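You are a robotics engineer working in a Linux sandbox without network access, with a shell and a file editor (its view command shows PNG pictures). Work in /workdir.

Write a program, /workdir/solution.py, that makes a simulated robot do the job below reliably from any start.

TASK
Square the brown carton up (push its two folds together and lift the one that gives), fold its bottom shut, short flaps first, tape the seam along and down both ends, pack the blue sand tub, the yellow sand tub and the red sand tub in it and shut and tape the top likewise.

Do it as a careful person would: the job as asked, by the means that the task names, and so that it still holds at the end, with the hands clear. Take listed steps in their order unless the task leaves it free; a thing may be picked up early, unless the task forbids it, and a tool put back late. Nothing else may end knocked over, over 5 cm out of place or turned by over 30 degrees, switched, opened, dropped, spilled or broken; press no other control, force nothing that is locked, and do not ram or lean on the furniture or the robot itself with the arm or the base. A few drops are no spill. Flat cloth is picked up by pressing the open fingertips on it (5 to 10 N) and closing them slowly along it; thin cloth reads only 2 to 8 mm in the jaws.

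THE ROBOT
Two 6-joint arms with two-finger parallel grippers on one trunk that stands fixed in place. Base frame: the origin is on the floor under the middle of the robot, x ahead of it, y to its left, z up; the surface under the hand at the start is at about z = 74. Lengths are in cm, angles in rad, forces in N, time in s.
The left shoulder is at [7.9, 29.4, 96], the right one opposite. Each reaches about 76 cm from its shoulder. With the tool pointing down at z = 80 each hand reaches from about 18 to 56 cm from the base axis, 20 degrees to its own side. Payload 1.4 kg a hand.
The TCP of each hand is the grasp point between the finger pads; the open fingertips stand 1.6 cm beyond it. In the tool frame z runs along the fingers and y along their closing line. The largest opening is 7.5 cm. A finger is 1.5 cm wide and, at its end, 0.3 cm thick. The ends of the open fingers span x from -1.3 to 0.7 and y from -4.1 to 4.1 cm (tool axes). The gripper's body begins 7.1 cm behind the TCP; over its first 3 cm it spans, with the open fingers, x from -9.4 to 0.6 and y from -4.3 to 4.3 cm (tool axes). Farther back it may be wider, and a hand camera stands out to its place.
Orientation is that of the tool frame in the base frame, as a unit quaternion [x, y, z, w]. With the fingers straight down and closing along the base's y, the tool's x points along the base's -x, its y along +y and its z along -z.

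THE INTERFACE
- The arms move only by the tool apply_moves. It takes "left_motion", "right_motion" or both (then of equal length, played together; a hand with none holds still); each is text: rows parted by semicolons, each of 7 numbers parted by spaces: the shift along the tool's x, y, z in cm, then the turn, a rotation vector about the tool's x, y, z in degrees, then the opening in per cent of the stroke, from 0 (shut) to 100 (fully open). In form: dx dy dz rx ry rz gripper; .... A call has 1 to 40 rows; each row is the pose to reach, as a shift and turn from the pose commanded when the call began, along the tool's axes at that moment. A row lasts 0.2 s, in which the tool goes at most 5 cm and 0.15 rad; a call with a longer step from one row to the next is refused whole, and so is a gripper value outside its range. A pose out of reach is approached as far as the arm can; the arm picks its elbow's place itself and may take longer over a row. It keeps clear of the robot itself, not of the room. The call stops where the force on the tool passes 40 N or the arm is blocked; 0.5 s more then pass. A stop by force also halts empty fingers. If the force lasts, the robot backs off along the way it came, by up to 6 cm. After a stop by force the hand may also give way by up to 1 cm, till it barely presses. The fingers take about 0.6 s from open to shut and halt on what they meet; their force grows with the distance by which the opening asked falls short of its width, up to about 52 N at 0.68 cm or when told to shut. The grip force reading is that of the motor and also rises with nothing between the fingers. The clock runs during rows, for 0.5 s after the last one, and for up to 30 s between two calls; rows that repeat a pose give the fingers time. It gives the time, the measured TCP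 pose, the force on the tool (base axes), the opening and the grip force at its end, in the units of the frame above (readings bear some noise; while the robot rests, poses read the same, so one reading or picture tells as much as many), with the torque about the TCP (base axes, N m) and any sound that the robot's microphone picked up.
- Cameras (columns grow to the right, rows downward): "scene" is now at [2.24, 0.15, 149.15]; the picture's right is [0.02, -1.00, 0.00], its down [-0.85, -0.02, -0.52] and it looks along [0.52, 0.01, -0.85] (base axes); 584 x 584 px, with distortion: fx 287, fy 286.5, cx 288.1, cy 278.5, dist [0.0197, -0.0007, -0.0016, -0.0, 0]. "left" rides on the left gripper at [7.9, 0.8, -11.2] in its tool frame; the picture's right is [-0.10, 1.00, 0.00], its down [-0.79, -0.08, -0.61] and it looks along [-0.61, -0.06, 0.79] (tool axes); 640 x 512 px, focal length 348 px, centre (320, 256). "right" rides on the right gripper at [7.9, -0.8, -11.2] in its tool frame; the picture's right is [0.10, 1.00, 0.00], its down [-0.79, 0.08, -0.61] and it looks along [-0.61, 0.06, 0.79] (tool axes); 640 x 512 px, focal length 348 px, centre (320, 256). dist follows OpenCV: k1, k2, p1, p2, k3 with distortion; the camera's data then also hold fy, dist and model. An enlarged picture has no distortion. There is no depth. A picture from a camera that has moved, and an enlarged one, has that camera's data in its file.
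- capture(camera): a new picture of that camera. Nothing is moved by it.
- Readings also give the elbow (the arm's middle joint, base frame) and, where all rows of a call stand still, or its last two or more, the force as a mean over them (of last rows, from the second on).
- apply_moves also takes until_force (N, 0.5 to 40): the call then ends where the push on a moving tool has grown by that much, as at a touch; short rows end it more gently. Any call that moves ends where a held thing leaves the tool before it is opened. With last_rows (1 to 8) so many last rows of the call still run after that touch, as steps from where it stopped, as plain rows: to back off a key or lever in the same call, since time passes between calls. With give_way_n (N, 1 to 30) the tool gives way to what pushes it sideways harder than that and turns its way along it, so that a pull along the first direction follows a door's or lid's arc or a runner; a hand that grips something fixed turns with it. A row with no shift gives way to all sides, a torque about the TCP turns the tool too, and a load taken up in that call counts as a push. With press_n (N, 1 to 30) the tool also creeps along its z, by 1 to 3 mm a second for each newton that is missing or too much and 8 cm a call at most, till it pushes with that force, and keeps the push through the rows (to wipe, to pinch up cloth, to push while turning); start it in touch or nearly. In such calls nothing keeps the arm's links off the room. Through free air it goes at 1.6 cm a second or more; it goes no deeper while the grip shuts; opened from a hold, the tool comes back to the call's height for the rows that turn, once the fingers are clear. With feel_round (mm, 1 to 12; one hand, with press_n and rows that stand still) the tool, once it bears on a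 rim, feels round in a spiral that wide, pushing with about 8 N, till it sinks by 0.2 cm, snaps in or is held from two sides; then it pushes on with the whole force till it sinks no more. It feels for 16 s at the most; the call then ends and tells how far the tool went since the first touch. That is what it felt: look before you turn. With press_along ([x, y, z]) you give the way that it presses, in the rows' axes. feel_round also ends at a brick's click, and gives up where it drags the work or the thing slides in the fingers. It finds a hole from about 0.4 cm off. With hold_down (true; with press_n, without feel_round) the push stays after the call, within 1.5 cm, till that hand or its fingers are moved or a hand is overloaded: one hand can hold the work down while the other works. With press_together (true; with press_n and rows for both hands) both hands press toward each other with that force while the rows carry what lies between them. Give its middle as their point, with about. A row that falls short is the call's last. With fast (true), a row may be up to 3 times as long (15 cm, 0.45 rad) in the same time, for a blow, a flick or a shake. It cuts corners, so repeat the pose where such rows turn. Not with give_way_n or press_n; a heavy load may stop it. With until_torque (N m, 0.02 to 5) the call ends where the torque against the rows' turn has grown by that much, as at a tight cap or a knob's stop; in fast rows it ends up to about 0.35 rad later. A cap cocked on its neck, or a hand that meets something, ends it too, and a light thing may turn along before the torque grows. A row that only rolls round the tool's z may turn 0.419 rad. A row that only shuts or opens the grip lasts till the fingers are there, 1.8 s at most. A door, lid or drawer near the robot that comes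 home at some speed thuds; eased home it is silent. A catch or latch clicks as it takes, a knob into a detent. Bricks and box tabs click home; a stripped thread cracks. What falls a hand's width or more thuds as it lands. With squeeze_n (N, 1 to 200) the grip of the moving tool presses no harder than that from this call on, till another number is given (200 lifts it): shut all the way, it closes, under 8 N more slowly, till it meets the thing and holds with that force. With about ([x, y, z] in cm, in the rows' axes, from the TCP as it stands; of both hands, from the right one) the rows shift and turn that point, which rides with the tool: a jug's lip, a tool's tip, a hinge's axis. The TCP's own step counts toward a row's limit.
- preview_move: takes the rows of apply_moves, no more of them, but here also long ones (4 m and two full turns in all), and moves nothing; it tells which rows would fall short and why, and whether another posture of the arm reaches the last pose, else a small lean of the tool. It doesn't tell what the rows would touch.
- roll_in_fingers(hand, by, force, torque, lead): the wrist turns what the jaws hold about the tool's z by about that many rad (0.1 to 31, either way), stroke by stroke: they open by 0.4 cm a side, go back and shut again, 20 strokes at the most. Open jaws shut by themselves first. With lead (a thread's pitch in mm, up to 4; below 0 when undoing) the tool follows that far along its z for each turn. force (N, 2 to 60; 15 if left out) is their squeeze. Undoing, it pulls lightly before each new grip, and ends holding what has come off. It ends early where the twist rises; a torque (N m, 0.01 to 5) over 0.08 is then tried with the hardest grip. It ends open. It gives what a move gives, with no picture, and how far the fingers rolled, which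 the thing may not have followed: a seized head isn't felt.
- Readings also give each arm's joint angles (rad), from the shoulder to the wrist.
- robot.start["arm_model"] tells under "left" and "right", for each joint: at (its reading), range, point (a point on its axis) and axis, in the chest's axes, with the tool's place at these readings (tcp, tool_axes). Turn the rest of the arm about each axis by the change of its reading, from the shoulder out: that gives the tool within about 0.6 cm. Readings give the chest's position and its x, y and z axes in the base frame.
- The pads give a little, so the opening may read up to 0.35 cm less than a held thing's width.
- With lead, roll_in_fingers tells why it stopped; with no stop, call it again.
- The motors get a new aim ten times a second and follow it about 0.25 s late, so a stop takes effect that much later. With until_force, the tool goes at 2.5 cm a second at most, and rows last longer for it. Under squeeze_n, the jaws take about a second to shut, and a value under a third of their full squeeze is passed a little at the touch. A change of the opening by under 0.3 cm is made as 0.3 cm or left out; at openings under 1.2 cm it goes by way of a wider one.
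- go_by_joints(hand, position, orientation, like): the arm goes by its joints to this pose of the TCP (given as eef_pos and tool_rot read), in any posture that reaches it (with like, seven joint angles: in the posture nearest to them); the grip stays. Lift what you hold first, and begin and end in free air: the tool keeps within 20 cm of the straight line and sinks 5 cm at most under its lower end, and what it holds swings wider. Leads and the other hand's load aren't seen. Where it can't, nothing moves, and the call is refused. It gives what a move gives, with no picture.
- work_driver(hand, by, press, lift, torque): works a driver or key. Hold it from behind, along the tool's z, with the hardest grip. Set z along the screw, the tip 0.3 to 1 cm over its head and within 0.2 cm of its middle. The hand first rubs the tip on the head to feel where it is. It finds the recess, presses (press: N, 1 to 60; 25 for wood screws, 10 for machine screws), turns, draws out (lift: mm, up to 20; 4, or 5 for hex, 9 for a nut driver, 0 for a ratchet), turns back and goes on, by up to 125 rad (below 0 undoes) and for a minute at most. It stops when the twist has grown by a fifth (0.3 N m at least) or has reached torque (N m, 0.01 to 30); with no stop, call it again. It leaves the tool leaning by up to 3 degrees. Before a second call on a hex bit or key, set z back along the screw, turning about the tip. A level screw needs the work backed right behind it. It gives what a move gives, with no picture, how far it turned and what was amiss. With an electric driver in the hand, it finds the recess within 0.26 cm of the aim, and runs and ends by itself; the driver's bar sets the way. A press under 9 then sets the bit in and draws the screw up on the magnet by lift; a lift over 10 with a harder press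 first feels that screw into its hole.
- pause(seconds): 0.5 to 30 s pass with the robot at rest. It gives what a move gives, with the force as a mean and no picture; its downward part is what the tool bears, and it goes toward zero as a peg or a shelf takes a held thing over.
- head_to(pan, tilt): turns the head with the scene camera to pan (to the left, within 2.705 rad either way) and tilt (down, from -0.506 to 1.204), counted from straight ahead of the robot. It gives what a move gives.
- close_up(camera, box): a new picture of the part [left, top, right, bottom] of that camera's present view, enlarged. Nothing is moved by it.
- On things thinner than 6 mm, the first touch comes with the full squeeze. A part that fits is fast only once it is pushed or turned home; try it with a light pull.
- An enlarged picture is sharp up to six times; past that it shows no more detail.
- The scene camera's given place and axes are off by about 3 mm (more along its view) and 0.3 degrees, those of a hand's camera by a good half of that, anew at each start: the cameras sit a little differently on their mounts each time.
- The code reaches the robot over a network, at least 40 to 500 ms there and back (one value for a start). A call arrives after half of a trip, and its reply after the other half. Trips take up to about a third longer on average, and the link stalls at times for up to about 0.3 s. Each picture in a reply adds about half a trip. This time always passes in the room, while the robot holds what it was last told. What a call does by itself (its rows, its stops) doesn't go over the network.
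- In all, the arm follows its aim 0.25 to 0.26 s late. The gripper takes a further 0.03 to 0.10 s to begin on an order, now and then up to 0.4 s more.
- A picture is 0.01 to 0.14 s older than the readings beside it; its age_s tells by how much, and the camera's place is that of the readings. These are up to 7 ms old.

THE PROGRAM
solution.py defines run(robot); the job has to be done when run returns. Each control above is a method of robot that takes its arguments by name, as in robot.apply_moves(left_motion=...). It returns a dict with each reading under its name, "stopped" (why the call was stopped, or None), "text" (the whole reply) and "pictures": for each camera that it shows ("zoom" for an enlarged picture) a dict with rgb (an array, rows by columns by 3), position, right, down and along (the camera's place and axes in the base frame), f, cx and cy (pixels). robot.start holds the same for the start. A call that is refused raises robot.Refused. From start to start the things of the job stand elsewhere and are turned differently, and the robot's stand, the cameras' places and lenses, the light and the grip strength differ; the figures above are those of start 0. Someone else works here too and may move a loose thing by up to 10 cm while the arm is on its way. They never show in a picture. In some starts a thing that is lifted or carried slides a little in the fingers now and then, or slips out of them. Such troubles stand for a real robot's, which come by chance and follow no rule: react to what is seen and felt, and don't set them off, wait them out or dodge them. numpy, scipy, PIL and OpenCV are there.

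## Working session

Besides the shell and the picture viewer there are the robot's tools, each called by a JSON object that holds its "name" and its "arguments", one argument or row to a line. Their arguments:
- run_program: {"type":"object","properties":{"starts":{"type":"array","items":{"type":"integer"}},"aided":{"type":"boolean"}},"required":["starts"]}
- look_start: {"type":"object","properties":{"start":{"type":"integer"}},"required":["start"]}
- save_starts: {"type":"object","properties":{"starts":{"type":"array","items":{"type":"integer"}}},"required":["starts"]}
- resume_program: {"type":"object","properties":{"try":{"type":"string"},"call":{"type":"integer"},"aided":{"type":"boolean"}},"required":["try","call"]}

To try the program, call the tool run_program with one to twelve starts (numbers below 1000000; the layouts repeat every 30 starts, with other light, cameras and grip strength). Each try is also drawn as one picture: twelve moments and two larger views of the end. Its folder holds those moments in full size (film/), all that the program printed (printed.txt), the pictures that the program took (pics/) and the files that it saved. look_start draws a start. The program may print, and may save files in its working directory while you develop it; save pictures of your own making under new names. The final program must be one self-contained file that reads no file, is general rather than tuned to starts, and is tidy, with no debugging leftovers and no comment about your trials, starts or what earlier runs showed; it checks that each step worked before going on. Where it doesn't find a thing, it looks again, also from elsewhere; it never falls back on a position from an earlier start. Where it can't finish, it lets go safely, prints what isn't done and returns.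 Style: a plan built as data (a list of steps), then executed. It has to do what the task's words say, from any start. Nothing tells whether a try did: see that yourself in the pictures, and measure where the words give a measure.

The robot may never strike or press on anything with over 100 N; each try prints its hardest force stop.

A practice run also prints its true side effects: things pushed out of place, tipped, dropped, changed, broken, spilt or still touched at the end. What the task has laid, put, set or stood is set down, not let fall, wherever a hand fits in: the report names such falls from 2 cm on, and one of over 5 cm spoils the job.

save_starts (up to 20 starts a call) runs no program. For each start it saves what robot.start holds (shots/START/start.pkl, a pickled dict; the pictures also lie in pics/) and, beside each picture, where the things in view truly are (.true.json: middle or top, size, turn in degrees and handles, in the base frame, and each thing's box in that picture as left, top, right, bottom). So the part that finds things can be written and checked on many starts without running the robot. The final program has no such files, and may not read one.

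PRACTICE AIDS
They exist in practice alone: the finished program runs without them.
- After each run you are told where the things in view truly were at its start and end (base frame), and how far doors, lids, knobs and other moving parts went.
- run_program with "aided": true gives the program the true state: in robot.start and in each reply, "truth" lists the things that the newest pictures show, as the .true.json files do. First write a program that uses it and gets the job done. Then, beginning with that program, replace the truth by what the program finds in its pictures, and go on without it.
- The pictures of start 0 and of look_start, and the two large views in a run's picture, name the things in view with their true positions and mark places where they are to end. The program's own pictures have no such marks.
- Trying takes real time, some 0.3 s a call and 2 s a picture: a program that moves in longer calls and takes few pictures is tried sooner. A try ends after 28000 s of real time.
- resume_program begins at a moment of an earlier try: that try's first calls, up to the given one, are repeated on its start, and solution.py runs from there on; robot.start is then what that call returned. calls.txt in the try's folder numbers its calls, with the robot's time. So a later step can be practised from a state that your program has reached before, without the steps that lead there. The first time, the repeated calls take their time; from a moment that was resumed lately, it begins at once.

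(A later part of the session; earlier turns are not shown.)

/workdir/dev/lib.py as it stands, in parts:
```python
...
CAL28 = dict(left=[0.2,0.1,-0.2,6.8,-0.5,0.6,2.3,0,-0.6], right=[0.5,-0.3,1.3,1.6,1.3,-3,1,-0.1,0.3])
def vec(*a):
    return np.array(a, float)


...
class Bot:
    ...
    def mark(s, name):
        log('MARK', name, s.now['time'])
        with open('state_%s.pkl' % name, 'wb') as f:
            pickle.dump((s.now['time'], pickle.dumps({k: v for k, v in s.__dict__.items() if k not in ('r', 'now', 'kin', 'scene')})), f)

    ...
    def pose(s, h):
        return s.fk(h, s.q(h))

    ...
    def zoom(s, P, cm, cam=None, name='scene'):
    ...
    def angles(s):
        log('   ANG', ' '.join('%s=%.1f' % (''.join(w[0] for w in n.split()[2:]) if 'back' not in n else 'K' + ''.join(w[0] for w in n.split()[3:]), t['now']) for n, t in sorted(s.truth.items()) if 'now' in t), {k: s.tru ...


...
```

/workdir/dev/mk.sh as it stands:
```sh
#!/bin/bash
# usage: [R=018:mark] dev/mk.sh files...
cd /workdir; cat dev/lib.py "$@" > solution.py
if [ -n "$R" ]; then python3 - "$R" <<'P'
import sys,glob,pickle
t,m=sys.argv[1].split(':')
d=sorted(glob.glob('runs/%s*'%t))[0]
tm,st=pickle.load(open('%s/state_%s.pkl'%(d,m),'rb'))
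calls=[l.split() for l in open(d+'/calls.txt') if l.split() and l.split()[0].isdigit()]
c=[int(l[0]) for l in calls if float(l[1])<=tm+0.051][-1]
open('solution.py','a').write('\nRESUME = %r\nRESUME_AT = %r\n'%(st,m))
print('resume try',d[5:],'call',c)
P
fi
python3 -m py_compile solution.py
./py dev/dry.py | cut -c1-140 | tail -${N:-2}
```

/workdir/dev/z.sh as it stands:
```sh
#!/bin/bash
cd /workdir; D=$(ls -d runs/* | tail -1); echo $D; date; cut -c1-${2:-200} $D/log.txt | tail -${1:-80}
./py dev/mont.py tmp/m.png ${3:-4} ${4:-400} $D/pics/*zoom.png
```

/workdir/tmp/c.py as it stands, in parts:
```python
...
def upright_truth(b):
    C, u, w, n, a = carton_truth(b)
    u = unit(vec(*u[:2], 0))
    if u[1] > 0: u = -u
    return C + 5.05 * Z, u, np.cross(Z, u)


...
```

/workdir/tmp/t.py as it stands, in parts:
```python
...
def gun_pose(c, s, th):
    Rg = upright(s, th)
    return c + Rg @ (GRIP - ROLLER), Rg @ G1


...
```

```bash
cd /workdir && cat tmp/g.py tmp/c.py tmp/t.py tmp/e.py
```

```text
def gun_truth(b):
    t = b.truth['red tape gun']
    Rg = turn(Z, t['yaw'])
    return vec(*t['centre']) + Rg @ vec(3.8, 0.95, 0), Rg


def grasp(beta, flip):
    return frame(vec(math.sin(math.radians(beta)), 0, -math.cos(math.radians(beta))), Y * (-1 if flip else 1))


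GRIP = vec(-9.5, -1.8, -0.3)
ROLLER = vec(10.4, -6.1, 0)


def upright(s, th):
    t = math.radians(th)
    f = -Z * math.cos(t) + s * math.sin(t)
    l = -Z * math.sin(t) - s * math.cos(t)
    return np.column_stack([f, l, np.cross(f, l)])


def take_gun(b, p, Rg, G):
    R = Rg @ G; P = p + Rg @ GRIP
    b.move(right=b.jpath('right', P - 9 * R[:, 2], R, 70))
    b.move(right=(P, R), step=2)
    b.move(right=(P, R, 0), hold=2)
    b.load['right'] = (4.5, G.T @ (vec(-1, -1, 0) - GRIP))
    b.move(right=(P + 3 * Z, R), step=1)


def lay_gun(b, p, Rg, G):
    R = Rg @ G; P = p + Rg @ GRIP
    b.move(right=(P + 3 * Z, R))
    b.move(right=(P + 0.3 * Z, R), step=1)
    b.load['right'] = None
    b.move(right=(P, R), step=1)
    b.move(right=(P, R, 70), hold=2)
    b.move(right=(P - 9 * R[:, 2], R))
def carton_truth(b):
    b.truth = {}
    b.look()
    T = b.truth
    g = lambda n: T.get('brown carton' + n)
    w = -unit(next(t['axis'] for n, t in T.items() if n.endswith('wall')))
    u = unit(next(vec(*g(n)['axis']) * k for n, k in ((' front bottom flap', -1), (' back bottom flap', 1), (' front top flap', 1), (' back top flap', -1)) if g(n)))
    n = np.cross(u, w)
    a = next(t['now'] if 'back' not in k else 180 - t['now'] for k, t in T.items() if k.endswith('wall'))
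    d = math.cos(math.radians(a)) * u + math.sin(math.radians(a)) * n
    if g(''):
        C = vec(*g('')['centre']) + 0.175 * n + 7.5 * d
    else:
        C = vec(*g(' back wall')['centre']) - 0.175 * n - 7.5 * d
    log('CARTON', np.round(C, 1), np.round(u, 2), np.round(w, 2), a)
    b.angles()
    return C, u, w, n, a


def heading(v):
    return math.degrees(math.atan2(v[1], v[0]))


def cs(a):
    return math.cos(math.radians(a)), math.sin(math.radians(a))


TIP = vec(-0.3, 0, 1.6)


def lean(az, lam, roll=0):
    return turn(Z, az) @ turn(Y, -lam) @ down(0) @ turn(Z, roll)


def park(b, *hands):
    P = dict(left=(vec(25, 30, 98), down(10) @ turn(Y, -20)), right=(vec(22, -48, 98), down(-35)))
    for h in hands:
        b.move(**{h: b.jpath(h, *P[h])})


def square(b):
    C, u, w, n, a = carton_truth(b)
    O = C - 7.5 * u; O[2] = 74
    yaw = heading(w)
    RL = turn(u, 40) @ down(yaw - 90); RR = turn(w, 40) @ turn(u, 15) @ down(yaw)
    tipR = vec(0, -3.75, 1.6)
    PL = O + 1.5 * u - 14.5 * w; PR = O + 27.2 * u - 3 * w
    b.move(left=(at(PL + 10 * Z, RL, TIP), RL, 0), right=(at(PR + 8 * Z, RR, tipR), RR, 100))
    b.move(left=(at(PL - 0.5 * Z, RL, TIP), RL), right=(at(PR - 0.3 * Z, RR, tipR), RR), step=1.5)
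    p, R = b.pose('left'); z0 = (p + R @ TIP)[2] - 74
    b.move(left=(at(PL + (z0 + 0.7) * Z, RL, TIP), RL), step=1.5)
    PL = PL + 2.8 * w
    b.move(left=(at(PL + (z0 + 0.6) * Z, RL, TIP), RL), step=0.7)
    b.move(left=(at(PL + (z0 + 0.3) * Z, RL, TIP), RL, 0, -10 * Z))
    PR = O + 25.5 * u - 3 * w
    b.move(right=(at(PR + 0.3 * Z, RR, tipR), RR, 100, -4 * u), step=0.7)
    H = O + 11 * u + 0.5 * Z - 3 * w
    def arc(a, r=14.5, F=4):
        d = cs(a)[0] * u + cs(a)[1] * Z
        return (at(H + r * d, RR, vec(0, -3.75, 1.2)), RR, 100, -F * d * max(0, 1 - a / 90))
    b.move(right=[arc(a) for a in range(5, 91, 5)] + [arc(a, 13.5) for a in range(95, 138, 6)], step=1.5)
    b.angles()
    b.take(b.r.pause(seconds=6))
    b.move(right=[arc(a, 13.5, 0) for a in range(130, 65, -10)])
    b.move(left=[(None, None, None, 0 * Z), (at(PL - 5 * w + 6 * Z, RL, TIP), RL)], right=(b.aim['right'][0] + 4 * Z + 4 * u,))
    park(b, 'left', 'right')


def stand(b, goal):
    C, u, w, n, a = carton_truth(b)
    H = C - 5.1 * w + 7.675 * n + 7.5 * cs(a)[0] * u
    def pinch(H, lean, u, r=5.5):
        w = np.cross(Z, u)
        z = cs(lean)[1] * w - cs(lean)[0] * Z
        R = frame(z, np.cross(z, u) * FLIP)
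        return H - r * z, R
    FLIP = 1
    if b.solve('right', *pinch(H, 60, u))[1] < 0.05: FLIP = -1
    log('flip', FLIP, b.solve('right', *pinch(H, 60, u)))
    p, R = pinch(H, 60, u)
    p0 = H - 6 * w + 1.0 * Z
    b.move(right=b.jpath('right', p0 - 6 * w + 2 * Z, R, 100))
    b.move(right=[(p0, R), (p, R)], step=2)
    b.move(right=(p, R, 0), hold=1); b.angles()
    u2, w2 = -Y, X
    E = goal - 7.85 * w2
    def hinge(phi):
        c, s = cs(phi)
        return E + (15.5 * s - 17.75 * c) * w2 + (17.75 * s + 15.5 * c) * Z
    b.move(right=[pinch(H + 6 * Z, 60, u), pinch(hinge(55) + 3 * Z - 2 * w2, 20, u2)], step=2); b.angles()
    b.move(right=[pinch(hinge(p) - 0.3 * Z - 2 * w2, l, u2) for p, l in ((55, 20), (65, 20), (75, 20), (83, 22), (90, 25))] + [pinch(hinge(90), 25, u2)], step=1.5); b.angles()
    b.move(right=(None, None, 60), hold=1)
    b.move(right=[(b.aim['right'][0] - 5 * b.aim['right'][1][:, 2],), (goal + vec(0, -5, 31), turn(u2, 40) @ turn(u2, -25) @ b.aim['right'][1]), (goal + vec(-5, -22, 30),)])
    park(b, 'right')
    carton_truth(b)


def upright_truth(b):
    C, u, w, n, a = carton_truth(b)
    u = unit(vec(*u[:2], 0))
    if u[1] > 0: u = -u
    return C + 5.05 * Z, u, np.cross(Z, u)


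def flap(T, i, d, a, r, off):
    c, s = cs(a)
    return T - d * i + r * (s * i + c * Z) + off * (s * Z - c * i)


def spread(b):
    T, u, n = upright_truth(b)
    yaw = heading(n)
    RR = lean(yaw + 30, 40)
    def pin(a, r=6.0, g=0):
        return flap(T, n, 7.68, a, r, 0) - 6.5 * u, turn(u, -a) @ lean(yaw - 90, 48), g
    def tip(a, r=6.0):
        return at(flap(T, -n, 7.68, a, r, -0.6) - 5 * u, RR, TIP), RR, 0
    b.move(left=b.jpath('left', *pin(-10, 12, 50)))
    b.move(left=[pin(0, 9, 50), pin(0, 6, 50), pin(0)], hold=1, step=2)
    b.move(right=b.jpath('right', at(T + 16 * u + 10 * Z, RR, TIP), RR, 0))
    b.move(right=[tip(22, 10.5), tip(25, 6.5)], step=2.5)
    b.move(left=[pin(min(0, a)) for a in range(10, -36, -5)], right=[tip(a) for a in range(10, -36, -5)], step=1, hold=6); b.angles()
    b.look()
    b.move(left=[pin(-20), pin(-8), pin(-8)], right=[tip(-20), tip(20), tip(20, 10.5)], step=2); b.angles()
    b.move(left=[pin(-8, 6, 50), pin(-8, 6, 50), pin(-10, 11, 50)], step=2); b.angles()


def push(i, a, r, k, lag=0):
    c, s = cs(a - lag)
    return k * math.radians(np.clip(a, 0, 52)) / r * 100 * (c * i - s * Z)


def short_flaps(b):
    T, u, n = upright_truth(b)
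    yaw = heading(n)
    R0 = dict(left=lean(yaw - 65, 42), right=lean(yaw + 55, 40))
    R1 = dict(left=lean(yaw - 45, 40), right=lean(yaw + 45, 28))
    def tip(h, a, r=6.2, k=0.4):
        i = u if h == 'left' else -u
        t = np.clip((a - 50) / 60, 0, 1)
        R = R0[h] @ Rot.from_rotvec(t * rotvec(R0[h].T @ R1[h])).as_matrix()
        return at(flap(T - 0.35 * Z, i, 11.18, a, r, 0.8), R, TIP), R, 0, push(i, a, r, k)
    b.move(**{h: [tip(h, -15, 11), tip(h, -20, 6.6)] for h in HANDS})
    for A in ((0, 10, 20, 30), (40, 50, 60), (70, 80, 90), (100, 110, 120), (130, 138)):
        b.move(**{h: [tip(h, a) for a in A] for h in HANDS}, step=1); b.angles()
    b.look()
    b.take(b.r.pause(seconds=8))
    b.move(**{h: [tip(h, 110, k=0.2), tip(h, 85, k=0), tip(h, 30, 7, 0), tip(h, 10, 10, 0)] for h in HANDS}); b.angles()


def long_flaps(b):
    T, u, n = upright_truth(b)
    yaw = heading(n)
    R = dict(left=lean(yaw - 55, 47), right=lean(yaw + 60, 45))
    def tip(h, a, r=6.2, k=0.66):
        i = n if h == 'left' else -n
        return at(flap(T, i, 7.68, a, r, 0.7) - 5 * u, R[h], TIP), R[h], 0, push(i, a, r, k, 15)
    b.move(**{h: [tip(h, 5, 11.5, 0), tip(h, -18 if h == 'right' else -28, 11.5), tip(h, -22 if h == 'right' else -35, 6.5)] for h in HANDS}); b.angles()
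    for A in ((-10, 0, 10, 20, 30), (40, 50, 60), (70, 80), (90, 95)):
        b.move(**{h: [tip(h, a) for a in A] for h in HANDS}, step=1); b.angles()
    b.look(); b.mark('held')
    for _ in range(3):
        b.take(b.r.pause(seconds=30)); b.angles()
    b.move(**{h: [tip(h, 70, k=0.3), tip(h, 45, k=0), tip(h, 20, 7.5, 0), tip(h, 10, 11, 0)] for h in HANDS}); b.angles()
    b.take(b.r.pause(seconds=20)); b.look(); b.angles()
G1 = grasp(20, 1)


def gun_pose(c, s, th):
    Rg = upright(s, th)
    return c + Rg @ (GRIP - ROLLER), Rg @ G1


def fetch_gun(b):
    b.look()
    p, Rg = gun_truth(b)
    G = grasp(15, 0)
    take_gun(b, p, Rg, G)
    R2 = turn(Z, 55); p2 = vec(47, -59, 76.9 + GRIP[2]) - R2 @ GRIP
    lay_gun(b, p2, R2, G)
    b.move(right=(b.aim['right'][0] + 4 * Z,))
    take_gun(b, p2, R2, G1)
    b.move(right=(b.aim['right'][0] + vec(-6, 2, 6),))


def hold_flaps(b, T, u, n, F=10):
    R = lean(heading(n) - 80, 47)
    P = T - 4.5 * u
    b.move(left=b.jpath('left', at(P + 8 * Z, R, TIP), R, 75))
    b.move(left=[(at(P + 4.3 * Z, R, TIP), R, 75), (at(P + 2.5 * Z, R, TIP), R, 55, -0.5 * F * Z), (at(P + 0.6 * Z, R, TIP), R, 40, -F * Z)], step=1); b.angles()


def swing(b, c1, R1, n=6):
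    p0, R0 = b.aim['right']
    arm = G1.T @ (ROLLER - GRIP)
    c0, rv = p0 + R0 @ arm, rotvec(R0.T @ R1)
    Rs = [R0 @ Rot.from_rotvec(rv * i / n).as_matrix() for i in range(1, n + 1)]
    return [(c0 + (c1 - c0) * (i + 1) / n - R @ arm, R) for i, R in enumerate(Rs)]
def run(robot):
    global ROLLER
    b = Bot(robot, CAL28)
    ROLLER = ROLLER + vec(-0.3, 1.4, 0)
    T, u, n = upright_truth(b)
    s = -u
    b.move(left=b.jpath('left', vec(25, 45, 98), down(30) @ turn(Y, -20)))
    E = T - 11.35 * u + 0.25 * Z
    def at_(c, th, F): return gun_pose(c, s, th) + (0, F)
    b.move(right=[at_(E + 1.2 * Z - 8 * s, -35, -6 * Z + s), at_(E + 1.2 * Z - 2 * s, -60, -6 * Z + s)], step=0.7, ang=0.05); b.angles()
    b.mark('far'); b.zoom(E, 12)
    b.move(right=[at_(E + 1.2 * Z - 0.5 * s, -60, -4 * Z + s), at_(E + 1.0 * Z + 0.7 * s, -60, -2 * Z), at_(E + 1.2 * s, -60, -1.5 * Z - 0.5 * s)], step=0.5); b.angles()
    b.zoom(E, 12)
    b.move(right=[at_(E + 1.2 * s - 5 * Z, -60, -1 * Z - 1.5 * s)], step=0.5); b.angles()
    b.zoom(E, 12); b.mark('down')
    for th in (-45, -35, -25):
        b.move(right=[at_(E + 1.2 * s - 5 * Z, th, -1 * Z - 1.5 * s)], step=0.5); b.angles()
    b.zoom(E, 12)
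    b.move(right=[at_(E + 7 * s - 5 * Z, -25, 0 * Z)], step=0.7); b.angles()
    b.zoom(E, 12)
    b.move(right=[at_(E + 7 * s + 5 * Z, -25, 0 * Z), at_(T + 20 * u + 4 * Z, 0, 0 * Z)]); b.angles()
    b.zoom(T - 5 * Z, 17); b.mark('done')
```

```bash
cd /workdir && ls runs | tail -6 && ls runs/033*/ runs/033*/pics runs/032*/pics && cat runs/032*/log.txt | cut -c1-200 | tail -50; echo; cat runs/033*/log.txt | cut -c1-200; cat runs/033*/printed.txt | tail -30 | cut -c1-400
```

```text
028_start28
029_start28
030_start28
031_start28
032_start28
033_start28
runs/032_start28/pics:
109_scene.json
109_scene.png
112_scene.json
112_scene.png
116_zoom.json
116_zoom.png
118_zoom.json
118_zoom.png
120_zoom.json
120_zoom.png
123_zoom.json
123_zoom.png

runs/033_start28/:
calls.txt
film
film.png
log.txt
pics
printed.txt
solution.py
state_done.pkl
state_down.pkl
state_far.pkl

runs/033_start28/pics:
125_scene.json
125_scene.png
129_zoom.json
129_zoom.png
132_zoom.json
132_zoom.png
134_zoom.json
134_zoom.png
138_zoom.json
138_zoom.png
140_zoom.json
140_zoom.png
143_zoom.json
143_zoom.png
CARTON [ 44.7 -22.9  86.6] [-0.02 -1.   -0.  ] [-0. -0. -1.] 88.5
   ANG Kbf=53.3 Kw=91.5 fbf=53.2 ftf=0.7 lbf=88.2 ltf=-0.0 lw=88.5 rbf=89.3 {'centre': [37.0, -22.6, 86.6], 'yaw': -91.0, 'tilt': 90}
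t288 l goal [ 44.5 -17.1 100.5] err [ 0.1 -0.4  0.8] [-1. -1.  0.] F [-4.  4.  0.] w 5.57
t292 l goal [ 44.5 -17.1  93.1] err [-0.1 -0.3 -0. ] [-0.  1. -0.] ff [  0.   0. -13.] F [-3.  4. 11.] w 2.97
   ANG Kbf=90.3 Kw=91.6 fbf=90.3 ftf=0.1 lbf=90.0 ltf=-0.0 lw=88.4 rbf=90.0 {'centre': [37.6, -22.7, 86.6], 'yaw': -92.0, 'tilt': 90}
CARTON [ 45.3 -23.1  86.6] [-0.03 -1.   -0.  ] [-0. -0. -1.] 88.4
   ANG Kbf=90.3 Kw=91.6 fbf=90.3 ftf=0.1 lbf=90.0 ltf=-0.0 lw=88.4 rbf=90.0 {'centre': [37.6, -22.7, 86.6], 'yaw': -92.0, 'tilt': 90}
t293 r goal [ 44.8 -37.5  86.9] err [0.2 0.1 0.2] [ 0. -0.  0.] F [ 1. -2. -1.] w 2.18
MARK pre 293.4
t296 r goal [ 44.9 -35.7  86.9] err [ 0.5 -0.1  0.3] [ 0. -1.  1.] ff [0.1 3.5 0. ] F [-0. -5. -5.] w 2.18
   !! None ['heard: rip']
   ANG Kbf=90.3 Kw=91.6 fbf=90.3 ftf=0.1 lbf=90.0 ltf=-0.0 lw=88.4 rbf=90.0 {'centre': [37.8, -22.7, 86.6], 'yaw': -90.0, 'tilt': 90}
t299 r goal [ 44.9 -35.3  93.5] err [-0.1  2.  -0.1] [3. 0. 2.] ff [0.1 2.  0. ] F [ 3. -3. -1.] w 2.18
   !! None ['heard: rip']
   ANG Kbf=90.3 Kw=91.6 fbf=90.3 ftf=0.1 lbf=90.0 ltf=-0.0 lw=88.4 rbf=90.0 {'centre': [37.8, -22.6, 86.6], 'yaw': -90.0, 'tilt': 90}
t303 r goal [ 45.  -33.   93.1] err [-0.2  1.1  0.1] [ 2. -0.  1.] ff [ 0.  1. -6.] F [ 1. -1.  4.] w 2.18
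   !! None ['heard: snap, rip']
   ANG Kbf=90.3 Kw=91.6 fbf=90.3 ftf=0.2 lbf=90.0 ltf=-0.0 lw=88.4 rbf=90.0 rw=88.4 {'centre': [37.8, -22.7, 86.6], 'yaw': -90.0, 'tilt': 90}
MARK edge 302.6
t306 r goal [ 45.2 -26.5  93.1] err [0.1 0.4 0.1] [ 1. -0.  1.] ff [ 0.  1. -7.] F [-3. -4. -0.] w 2.18
   !! None ['heard: rip, rip']
   ANG Kbf=90.3 Kw=91.6 fbf=90.3 ftf=0.2 lbf=90.0 ltf=-0.0 lw=88.4 rbf=90.0 rw=88.4 {'centre': [37.8, -22.6, 86.6], 'yaw': -90.0, 'tilt': 90}
t310 l goal [ 40.1   1.  100.1] err [-0.1 -0.3 -0.1] [0. 0. 0.] F [ 2. -2.  2.] w 2.97
   ANG Kbf=90.3 Kw=91.6 fbf=90.3 ftf=0.2 lbf=90.0 ltf=-0.0 lw=88.4 rbf=90.0 rw=88.4 {'centre': [37.8, -22.6, 86.6], 'yaw': -90.0, 'tilt': 90}
MARK mid 310.1

CARTON [ 45.5 -22.9  86.6] [-0.01 -1.   -0.  ] [-0. -0. -1.] 88.4
   ANG Kbf=90.3 Kw=91.6 fbf=90.3 ftf=0.2 lbf=90.0 ltf=-0.0 lw=88.4 rbf=90.0 {'centre': [37.8, -22.6, 86.6], 'yaw': -90.0, 'tilt': 90}
t315 l goal [25. 45. 98.] err [ 0.2 -0.1  0.1] [ 0. -0. -1.] F [2. 2. 3.] w 2.97
t324 r goal [ 45.5 -15.3  92.8] err [ 0.1 -0.1  0.7] [-0. -0.  0.] ff [ 0.  1. -6.] F [-2. -6.  2.] w 2.18
   !! None ['heard: rip, rip, rip, rip, rip, rip']
t326 r goal [ 45.6 -13.5  93.1] err [-0.1 -0.2  0.5] [-0. -0. -0.] ff [ 0.  1. -6.] F [-1. -6.  2.] w 2.18
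   ANG Kbf=90.2 Kw=91.6 fbf=90.3 ftf=0.3 lbf=90.0 ltf=-0.0 lw=88.4 rbf=90.0 {'centre': [37.8, -22.6, 86.6], 'yaw': -90.0, 'tilt': 90}
MARK far 325.8
t329 r goal [ 45.6 -10.3  91.9] err [ 0.2  0.2 -0.5] [ 1. -0. -0.] ff [-0.  -0.5 -1.5] F [ 0.  1. -4.] w 2.18
   !! None ['heard: rip']
   ANG Kbf=90.2 Kw=91.6 fbf=90.3 ftf=0.3 lbf=90.0 ltf=-0.0 lw=88.4 rbf=90.0 {'centre': [37.8, -22.6, 86.6], 'yaw': -90.0, 'tilt': 90}
t332 r goal [ 45.6 -10.3  86.9] err [-0.4 -0.7  0.2] [-1.  1. -1.] ff [-0.  -1.5 -1. ] F [-2. -3. -4.] w 2.18
   ANG Kbf=90.1 Kw=91.6 fbf=90.3 ftf=0.5 lbf=90.0 ltf=-0.0 lw=88.4 rbf=90.0 {'centre': [37.7, -23.1, 86.6], 'yaw': -90.0, 'tilt': 90}
MARK down 332.4
t336 r goal [ 45.6 -10.3  86.9] err [-0.3 -1.4  0. ] [-3.  1. -1.] ff [-0.  -1.5 -1. ] F [ 4. 12. -3.] w 2.18
   ANG Kbf=90.1 Kw=91.6 fbf=90.3 ftf=0.5 lbf=90.0 ltf=-0.0 lw=88.4 rbf=90.0 {'centre': [37.7, -23.5, 86.6], 'yaw': -90.0, 'tilt': 90}
t338 r goal [ 45.6 -10.3  86.9] err [-0.5 -1.6 -0.2] [-3.  1. -1.] ff [-0.  -1.5 -1. ] F [-2. -2. -6.] w 2.18
   ANG Kbf=90.1 Kw=91.6 fbf=90.3 ftf=0.5 lbf=90.0 ltf=-0.0 lw=88.4 rbf=90.0 {'centre': [37.7, -23.9, 86.6], 'yaw': -89.0, 'tilt': 90}
t340 r goal [ 45.6 -10.3  86.9] err [-0.4 -1.7 -0.2] [-3.  1. -1.] ff [-0.  -1.5 -1. ] F [ 2.  2. -5.] w 2.18
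   ANG Kbf=90.1 Kw=91.6 fbf=90.2 ftf=0.5 lbf=89.9 ltf=-0.0 lw=88.4 rbf=89.9 {'centre': [37.7, -24.9, 86.6], 'yaw': -89.0, 'tilt': 90}
t343 r goal [45.7 -4.5 86.9] err [0.2 0.  0.3] [ 1. -0. -0.] F [-1. -3. -5.] w 2.18
   !! None ['heard: snap']
   ANG Kbf=90.1 Kw=91.6 fbf=90.2 ftf=0.5 lbf=89.9 ltf=-0.0 lw=88.4 rbf=89.9 {'centre': [37.7, -24.9, 86.6], 'yaw': -89.0, 'tilt': 90}
t348 r goal [ 45.3 -42.9  95.6] err [ 0.1 -0.2  0.3] [-0. -0. -0.] F [ 2. -2. -1.] w 2.18
   ANG Kbf=90.1 Kw=91.6 fbf=90.2 ftf=0.5 lbf=89.9 ltf=-0.0 lw=88.4 rbf=89.9 {'centre': [37.7, -24.9, 86.6], 'yaw': -89.0, 'tilt': 90}
MARK done 348.1
```

```bash
cd /workdir && ./py dev/mont.py tmp/m.png 3 600 runs/032*/pics/*zoom.png runs/033*/pics/140_zoom.png runs/033*/pics/143_zoom.png; cat dev/mont.py
```

```text
import sys
from PIL import Image, ImageDraw
def mont(files,out,cols=3,w=None,labels=None):
    ims=[Image.open(f).convert('RGB') if isinstance(f,str) else f for f in files]
    if w: ims=[i.resize((w,int(i.height*w/i.width)),Image.LANCZOS) for i in ims]
    W=max(i.width for i in ims);H=max(i.height for i in ims)
    rows=(len(ims)+cols-1)//cols
    o=Image.new('RGB',(W*cols,H*rows))
    for k,i in enumerate(ims):
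        o.paste(i,((k%cols)*W,(k//cols)*H))
        t=labels[k] if labels else (files[k][-40:] if isinstance(files[k],str) else str(k))
        d=ImageDraw.Draw(o); d.rectangle([(k%cols)*W,(k//cols)*H,(k%cols)*W+6*len(t)+4,(k//cols)*H+12],fill=(0,0,0)); d.text(((k%cols)*W+2,(k//cols)*H),t,fill=(255,255,0))
    o.save(out)
if __name__=='__main__':
    mont(sys.argv[4:],sys.argv[1],int(sys.argv[2]),int(sys.argv[3]) or None)
```

View /workdir/tmp/m.png

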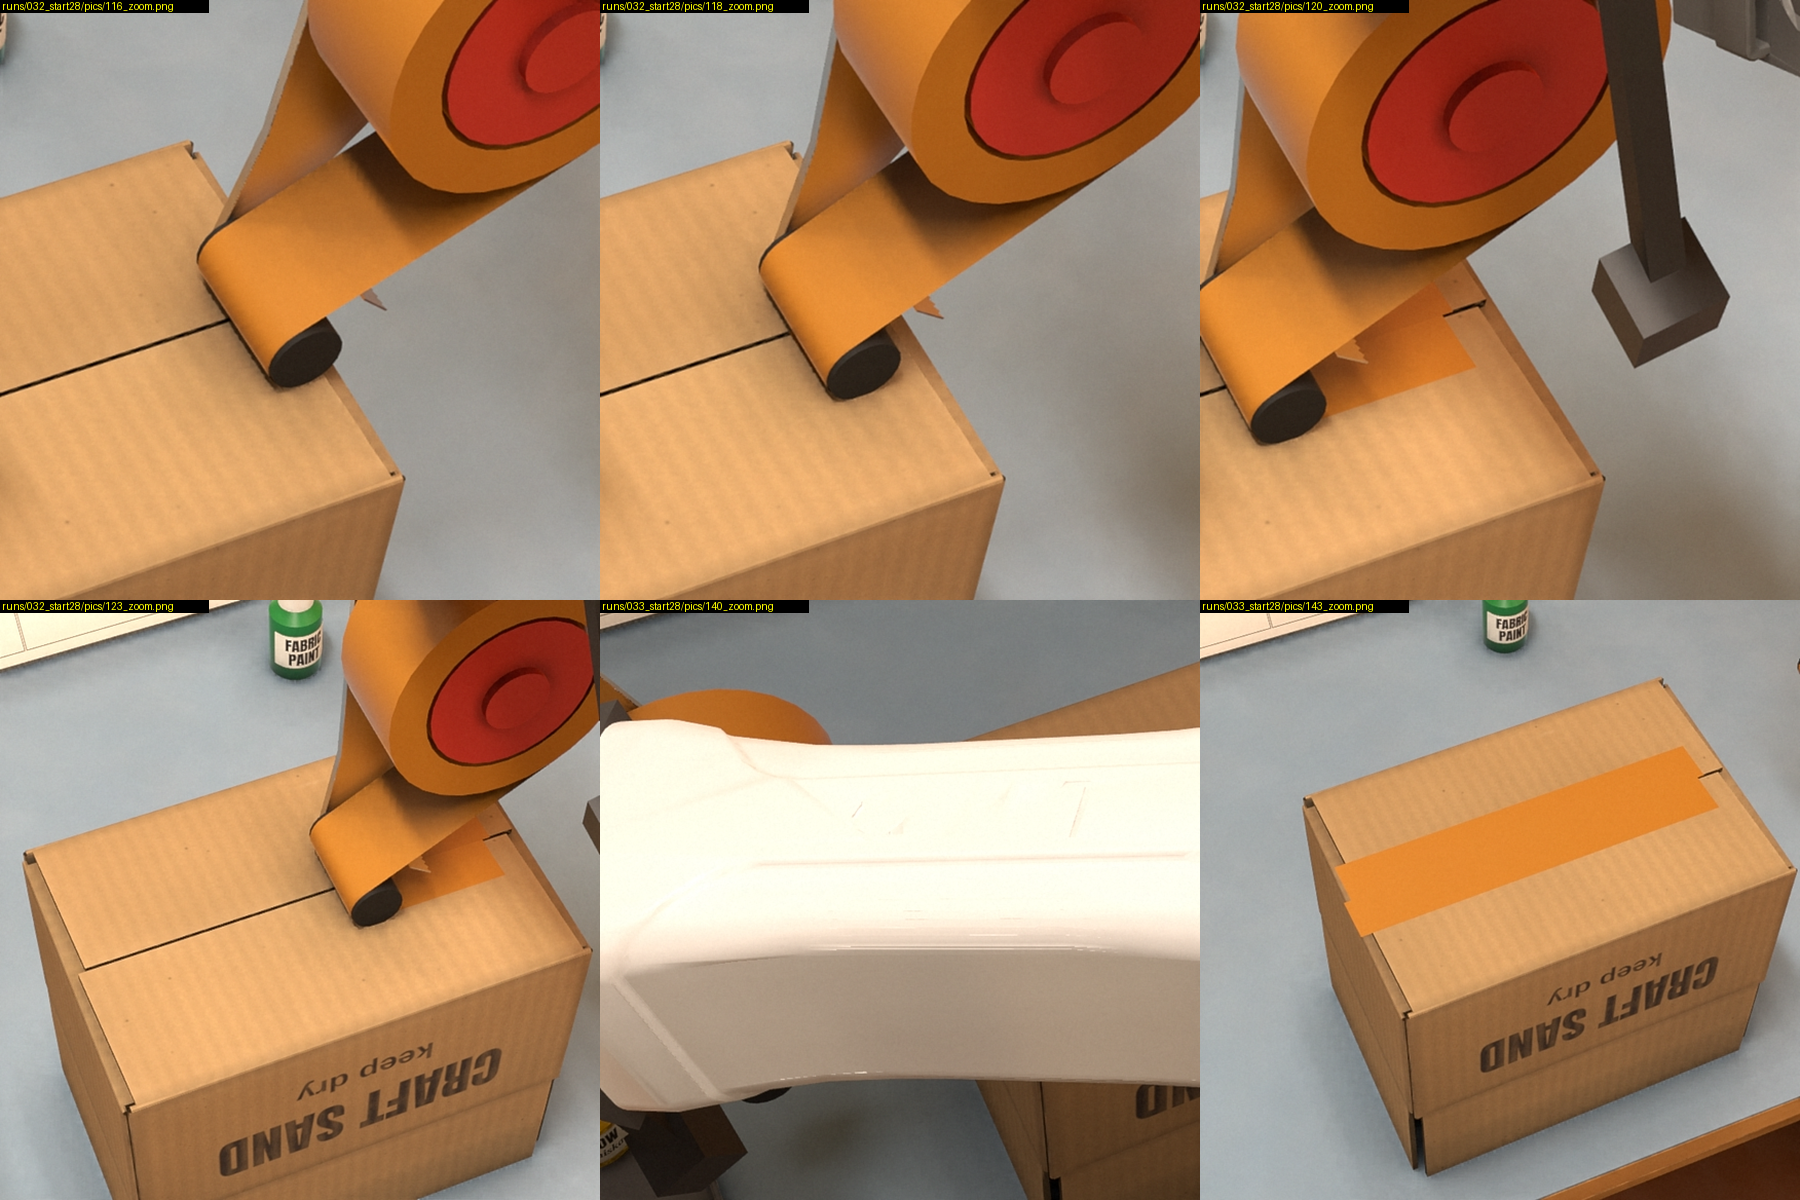

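```bash
cd /workdir && ls runs/033*/film; cat runs/033*/printed.txt | head -20; ./py -c "
from PIL import Image
print(Image.open('runs/033_start28/film.png').size)" 2>&1 | tail -1; cat py
```

```text
00_280s.png
01_280s.png
02_296s.png
03_296s.png
04_310s.png
05_310s.png
06_329s.png
07_329s.png
08_348s.png
09_348s.png
10_349s.png
11_349s.png
(1280, 1000)
#!/bin/bash
```

View /workdir/runs/033_start28/film.png

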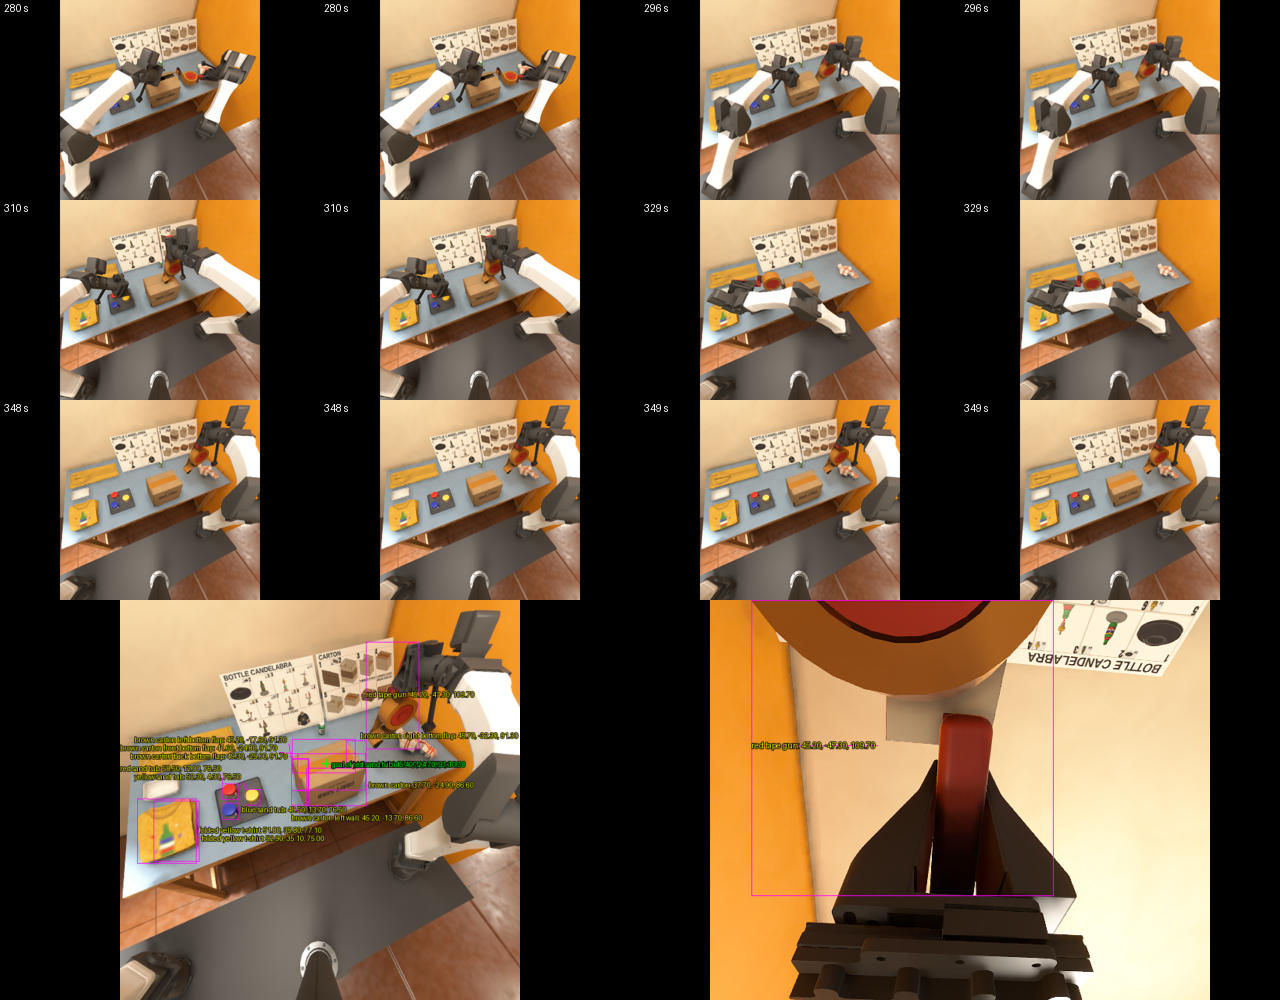

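```bash
cd /workdir && cat >> tmp/t.py <<'E'


def heard(r):
    return ''.join(l[6:] for l in r['text'].split('\n') if l.startswith('heard:'))


def quiet(f, *a, **k):
    global log
    keep, log = log, lambda *a: None
    try:
        return f(*a, **k)
    finally:
        log = keep


def roller(b):
    p, R = b.pose('right')
    return p + R @ b.point['right']
E
cat > tmp/e.py <<'E'
def run(robot):
    global ROLLER
    b = Bot(robot, CAL28)
    ROLLER = ROLLER + vec(-0.3, 1.4, 0)
    T, u, n = upright_truth(b)
    s = -u
    E = T + 11.35 * u + 0.25 * Z
    def go(ds, dz, fs, fz, th=0, **k):
        r = quiet(b.move, right=gun_pose(E + ds * s + dz * Z, s, th) + (0, fs * s - fz * Z), step=0.7, **k)
        c = roller(b) - E
        log('t%.0f aim %.1f %.1f F %.1f %.1f th %d -> s %.2f z %.2f n %.1f' % (r['time'], ds, dz, fs, fz, th, c @ s, c[2], c @ n), heard(r), r['stopped'] or '')
        return c @ s, c[2]
    for f in (0, 1, 2, 3, 3.5):
        s0, z0 = go(-1.2, -5, f, 0)
    for z in np.arange(-4, -0.9, 1):
        s0, z0 = go(-1.2, z, 3.5, 0)
    b.angles(); b.mark('wall')
    z = -1
    while z < 2:
        z += 0.3
        s1, z1 = go(-1.2, z, 3.5, 0)
        if s1 > s0 + 0.6: break
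    b.angles(); b.mark('corner'); b.zoom(E, 10)
    for ds, fs, fz in ((-0.6, 3.5, 2), (0, 3, 4), (0.7, 2, 5), (1.5, 1, 6), (2.5, 1, 6), (3.5, 1, 6), (5, 1, 6), (6.5, 1, 6)):
        go(ds, z1 + 0.3, fs, fz)
    b.angles(); b.mark('top'); b.zoom(E, 10)
E
R=032:pre dev/mk.sh tmp/g.py tmp/c.py tmp/t.py tmp/e.py
```

```text
resume try 032_start28 call 80
t23 aim 6.5 5.7 F 1.0 6.0 th 0 -> s 7.10 z 4.52 n -1.3  
DRY OK margin 0.86 time 23
```

{"name": "resume_program", "arguments": {
  "try": "032_start28",
  "call": 80,
  "aided": true
}}

```text
start 28: the program ran to its end; ended at 320 s after 25 calls; force stops 0; side effects: sand carton back bottom is still touched; sand carton front bottom is still touched; tape gun is still touched; picture: runs/034_start28/film.png
truly, at the start (base frame, cm): brown carton middle [51.5, -16.0, 74.2], turned -90.0 degrees; blue sand tub middle [49.5, 13.7, 76.5], turned -109.0 degrees; brown carton inside top [47.0, -16.0, 81.8], turned -90.0 degrees; yellow sand tub middle [52.3, 4.3, 76.5], turned -71.0 degrees; red sand tub middle [58.5, 12.0, 76.5], turned -102.0 degrees; brown carton left bottom flap middle [43.0, -12.5, 74.8], turned to 0.0 degrees (shut 90.0, open 0.0); brown carton front bottom flap middle [42.6, -16.0, 74.2], turned to 0.0 degrees (shut 90.0, open 0.0); brown carton back bottom flap middle [42.6, -31.0, 75.1], turned to 0.0 degrees (shut 90.0, open 0.0); brown carton left wall middle [51.5, -12.5, 74.8], turned to 2.0 degrees (shut 90.0, open 0.0); brown carton back wall middle [51.5, -31.0, 75.1], turned to 178.0 degrees (shut 90.0, open 0.0); brown carton left top flap middle [60.0, -12.5, 74.8], turned to 0.0 degrees (shut 90.0, open 0.0); brown carton front top flap middle [60.4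, -16.0, 74.2], turned to 0.0 degrees (shut 90.0, open 0.0); folded yellow t-shirt middle [51.8, 35.8, 77.1], turned -89.0 degrees; folded yellow t-shirt middle [52.9, 35.1, 75.0], turned -91.0 degrees; brown carton back top flap middle [60.4, -31.0, 75.1], turned to 0.0 degrees (shut 90.0, open 0.0); order tray middle [53.5, 9.0, 74.6], turned -90.0 degrees
truly, at the end (base frame, cm): brown carton middle [37.6, -22.7, 86.6], turned -92.0 degrees; blue sand tub middle [49.5, 13.7, 76.5], turned -109.0 degrees; brown carton inside top [45.3, -22.9, 91.1], turned -92.0 degrees; yellow sand tub middle [52.3, 4.3, 76.5], turned -71.0 degrees; red sand tub middle [58.5, 12.0, 76.5], turned -102.0 degrees; brown carton left bottom flap middle [45.4, -15.7, 91.3], turned to 90.0 degrees (shut 90.0, open 0.0); brown carton front bottom flap middle [41.4, -22.8, 91.7], turned to 90.3 degrees (shut 90.0, open 0.0); brown carton back bottom flap middle [49.1, -23.4, 91.7], turned to 90.3 degrees (shut 90.0, open 0.0); red tape gun middle [44.6, -31.9, 107.1], turned 94.0 degrees; brown carton left wall middle [45.6, -11.9, 86.6], turned to 88.4 degrees (shut 90.0, open 0.0); brown carton back wall middle [52.9, -23.5, 86.6], turned to 91.6 degrees (shut 90.0, open 0.0); brown carton right bottom flap middle [45.2, -30.4, 91.3], turned to 90.0 degrees (shut 90.0, open 0.0); brown carton left top flap middle [45.6, -11.9, 78.1], turned to -0.0 degrees (shut 90.0, open 0.0); brown carton front top flap middle [37.6, -22.7, 77.8], turned to 0.1 degrees (shut 90.0, open 0.0); brown carton right wall middle [45.0, -34.3, 86.6], turned to 88.4 degrees (shut 90.0, open 0.0); order tray middle [53.5, 9.0, 74.6], turned -90.0 degrees
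truly, parts that move: brown carton left bottom flap turns from 90 (shut) to 0 (open) degrees: 0 at the start, 0 to 90 on the way, 90 at the end; brown carton front bottom flap turns from 90 (shut) to 0 (open) degrees: 0 at the start, 0 to 90.3 on the way, 90.3 at the end; brown carton back bottom flap turns from 90 (shut) to 0 (open) degrees: 0 at the start, 0 to 90.3 on the way, 90.3 at the end; brown carton left wall turns from 90 (shut) to 0 (open) degrees: 2 at the start, 2 to 88.5 on the way, 88.4 at the end; brown carton back wall turns from 90 (shut) to 0 (open) degrees: 178 at the start, 91.5 to 178 on the way, 91.6 at the end; brown carton left top flap turns from 90 (shut) to 0 (open) degrees: 0 at the start, 0 to 0 on the way, -0 at the end; brown carton front top flap turns from 90 (shut) to 0 (open) degrees: 0 at the start, 0 to 0.7 on the way, 0.1 at the end; brown carton back top flap turns from 90 (shut) to 0 (open) degrees: 0 at the start, 0 to 0 on the way, 0 at the end
```

```bash
cd /workdir && dev/z.sh 80 200 2 500
```

```text
runs/034_start28
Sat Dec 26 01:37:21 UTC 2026
CARTON [ 45.3 -23.1  86.6] [-0.03 -1.   -0.  ] [-0. -0. -1.] 88.4
   ANG Kbf=90.3 Kw=91.6 fbf=90.3 ftf=0.1 lbf=90.0 ltf=-0.0 lw=88.4 rbf=90.0 {'centre': [37.6, -22.7, 86.6], 'yaw': -92.0, 'tilt': 90}
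t296 aim -1.2 -5.0 F 0.0 0.0 th 0 -> s -1.77 z -4.68 n 0.5  
t297 aim -1.2 -5.0 F 1.0 0.0 th 0 -> s -1.70 z -4.62 n 0.5  
t298 aim -1.2 -5.0 F 2.0 0.0 th 0 -> s -1.61 z -4.63 n 0.4  
t298 aim -1.2 -5.0 F 3.0 0.0 th 0 -> s -1.52 z -4.64 n 0.4  
t299 aim -1.2 -5.0 F 3.5 0.0 th 0 -> s -1.50 z -4.64 n 0.4  rip 
t301 aim -1.2 -4.0 F 3.5 0.0 th 0 -> s -1.54 z -4.14 n 0.1  
t302 aim -1.2 -3.0 F 3.5 0.0 th 0 -> s -1.50 z -3.26 n 0.1  rip 
t303 aim -1.2 -2.0 F 3.5 0.0 th 0 -> s -1.47 z -2.43 n -0.0  
t304 aim -1.2 -1.0 F 3.5 0.0 th 0 -> s -1.47 z -1.40 n -0.0  
   ANG Kbf=90.3 Kw=91.6 fbf=90.3 ftf=0.1 lbf=90.0 ltf=-0.0 lw=88.4 rbf=90.0 {'centre': [37.6, -22.7, 86.6], 'yaw': -92.0, 'tilt': 90}
MARK wall 304.2
t305 aim -1.2 -0.7 F 3.5 0.0 th 0 -> s -1.46 z -0.92 n -0.1  
t306 aim -1.2 -0.4 F 3.5 0.0 th 0 -> s -1.48 z -0.47 n 0.0  
t307 aim -1.2 -0.1 F 3.5 0.0 th 0 -> s -1.47 z -0.14 n 0.0  
t308 aim -1.2 0.2 F 3.5 0.0 th 0 -> s -1.27 z 0.43 n 0.3  
t309 aim -1.2 0.5 F 3.5 0.0 th 0 -> s 1.03 z 1.48 n 0.6  rip 
   ANG Kbf=90.3 Kw=91.6 fbf=90.3 ftf=0.1 lbf=90.0 ltf=-0.0 lw=88.4 rbf=90.0 {'centre': [37.6, -22.7, 86.6], 'yaw': -92.0, 'tilt': 90}
MARK corner 309.1
t311 aim -0.6 1.8 F 3.5 2.0 th 0 -> s 3.84 z 1.40 n -1.3  
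t312 aim 0.0 1.8 F 3.0 4.0 th 0 -> s 3.98 z 1.32 n -1.2  rip 
t313 aim 0.7 1.8 F 2.0 5.0 th 0 -> s 3.98 z 1.28 n -1.1  
t314 aim 1.5 1.8 F 1.0 6.0 th 0 -> s 3.92 z 1.25 n -1.1  
t316 aim 2.5 1.8 F 1.0 6.0 th 0 -> s 4.09 z 1.27 n -0.8  
t317 aim 3.5 1.8 F 1.0 6.0 th 0 -> s 4.40 z 1.29 n -0.7  
t318 aim 5.0 1.8 F 1.0 6.0 th 0 -> s 5.71 z 1.30 n -0.6  rip 
t320 aim 6.5 1.8 F 1.0 6.0 th 0 -> s 7.18 z 1.31 n -0.5  
   ANG Kbf=90.3 Kw=91.6 fbf=90.3 ftf=0.1 lbf=90.0 ltf=-0.0 lw=88.4 rbf=90.0 rw=88.4 {'centre': [37.6, -22.7, 86.6], 'yaw': -92.0, 'tilt': 90}
MARK top 319.6
```

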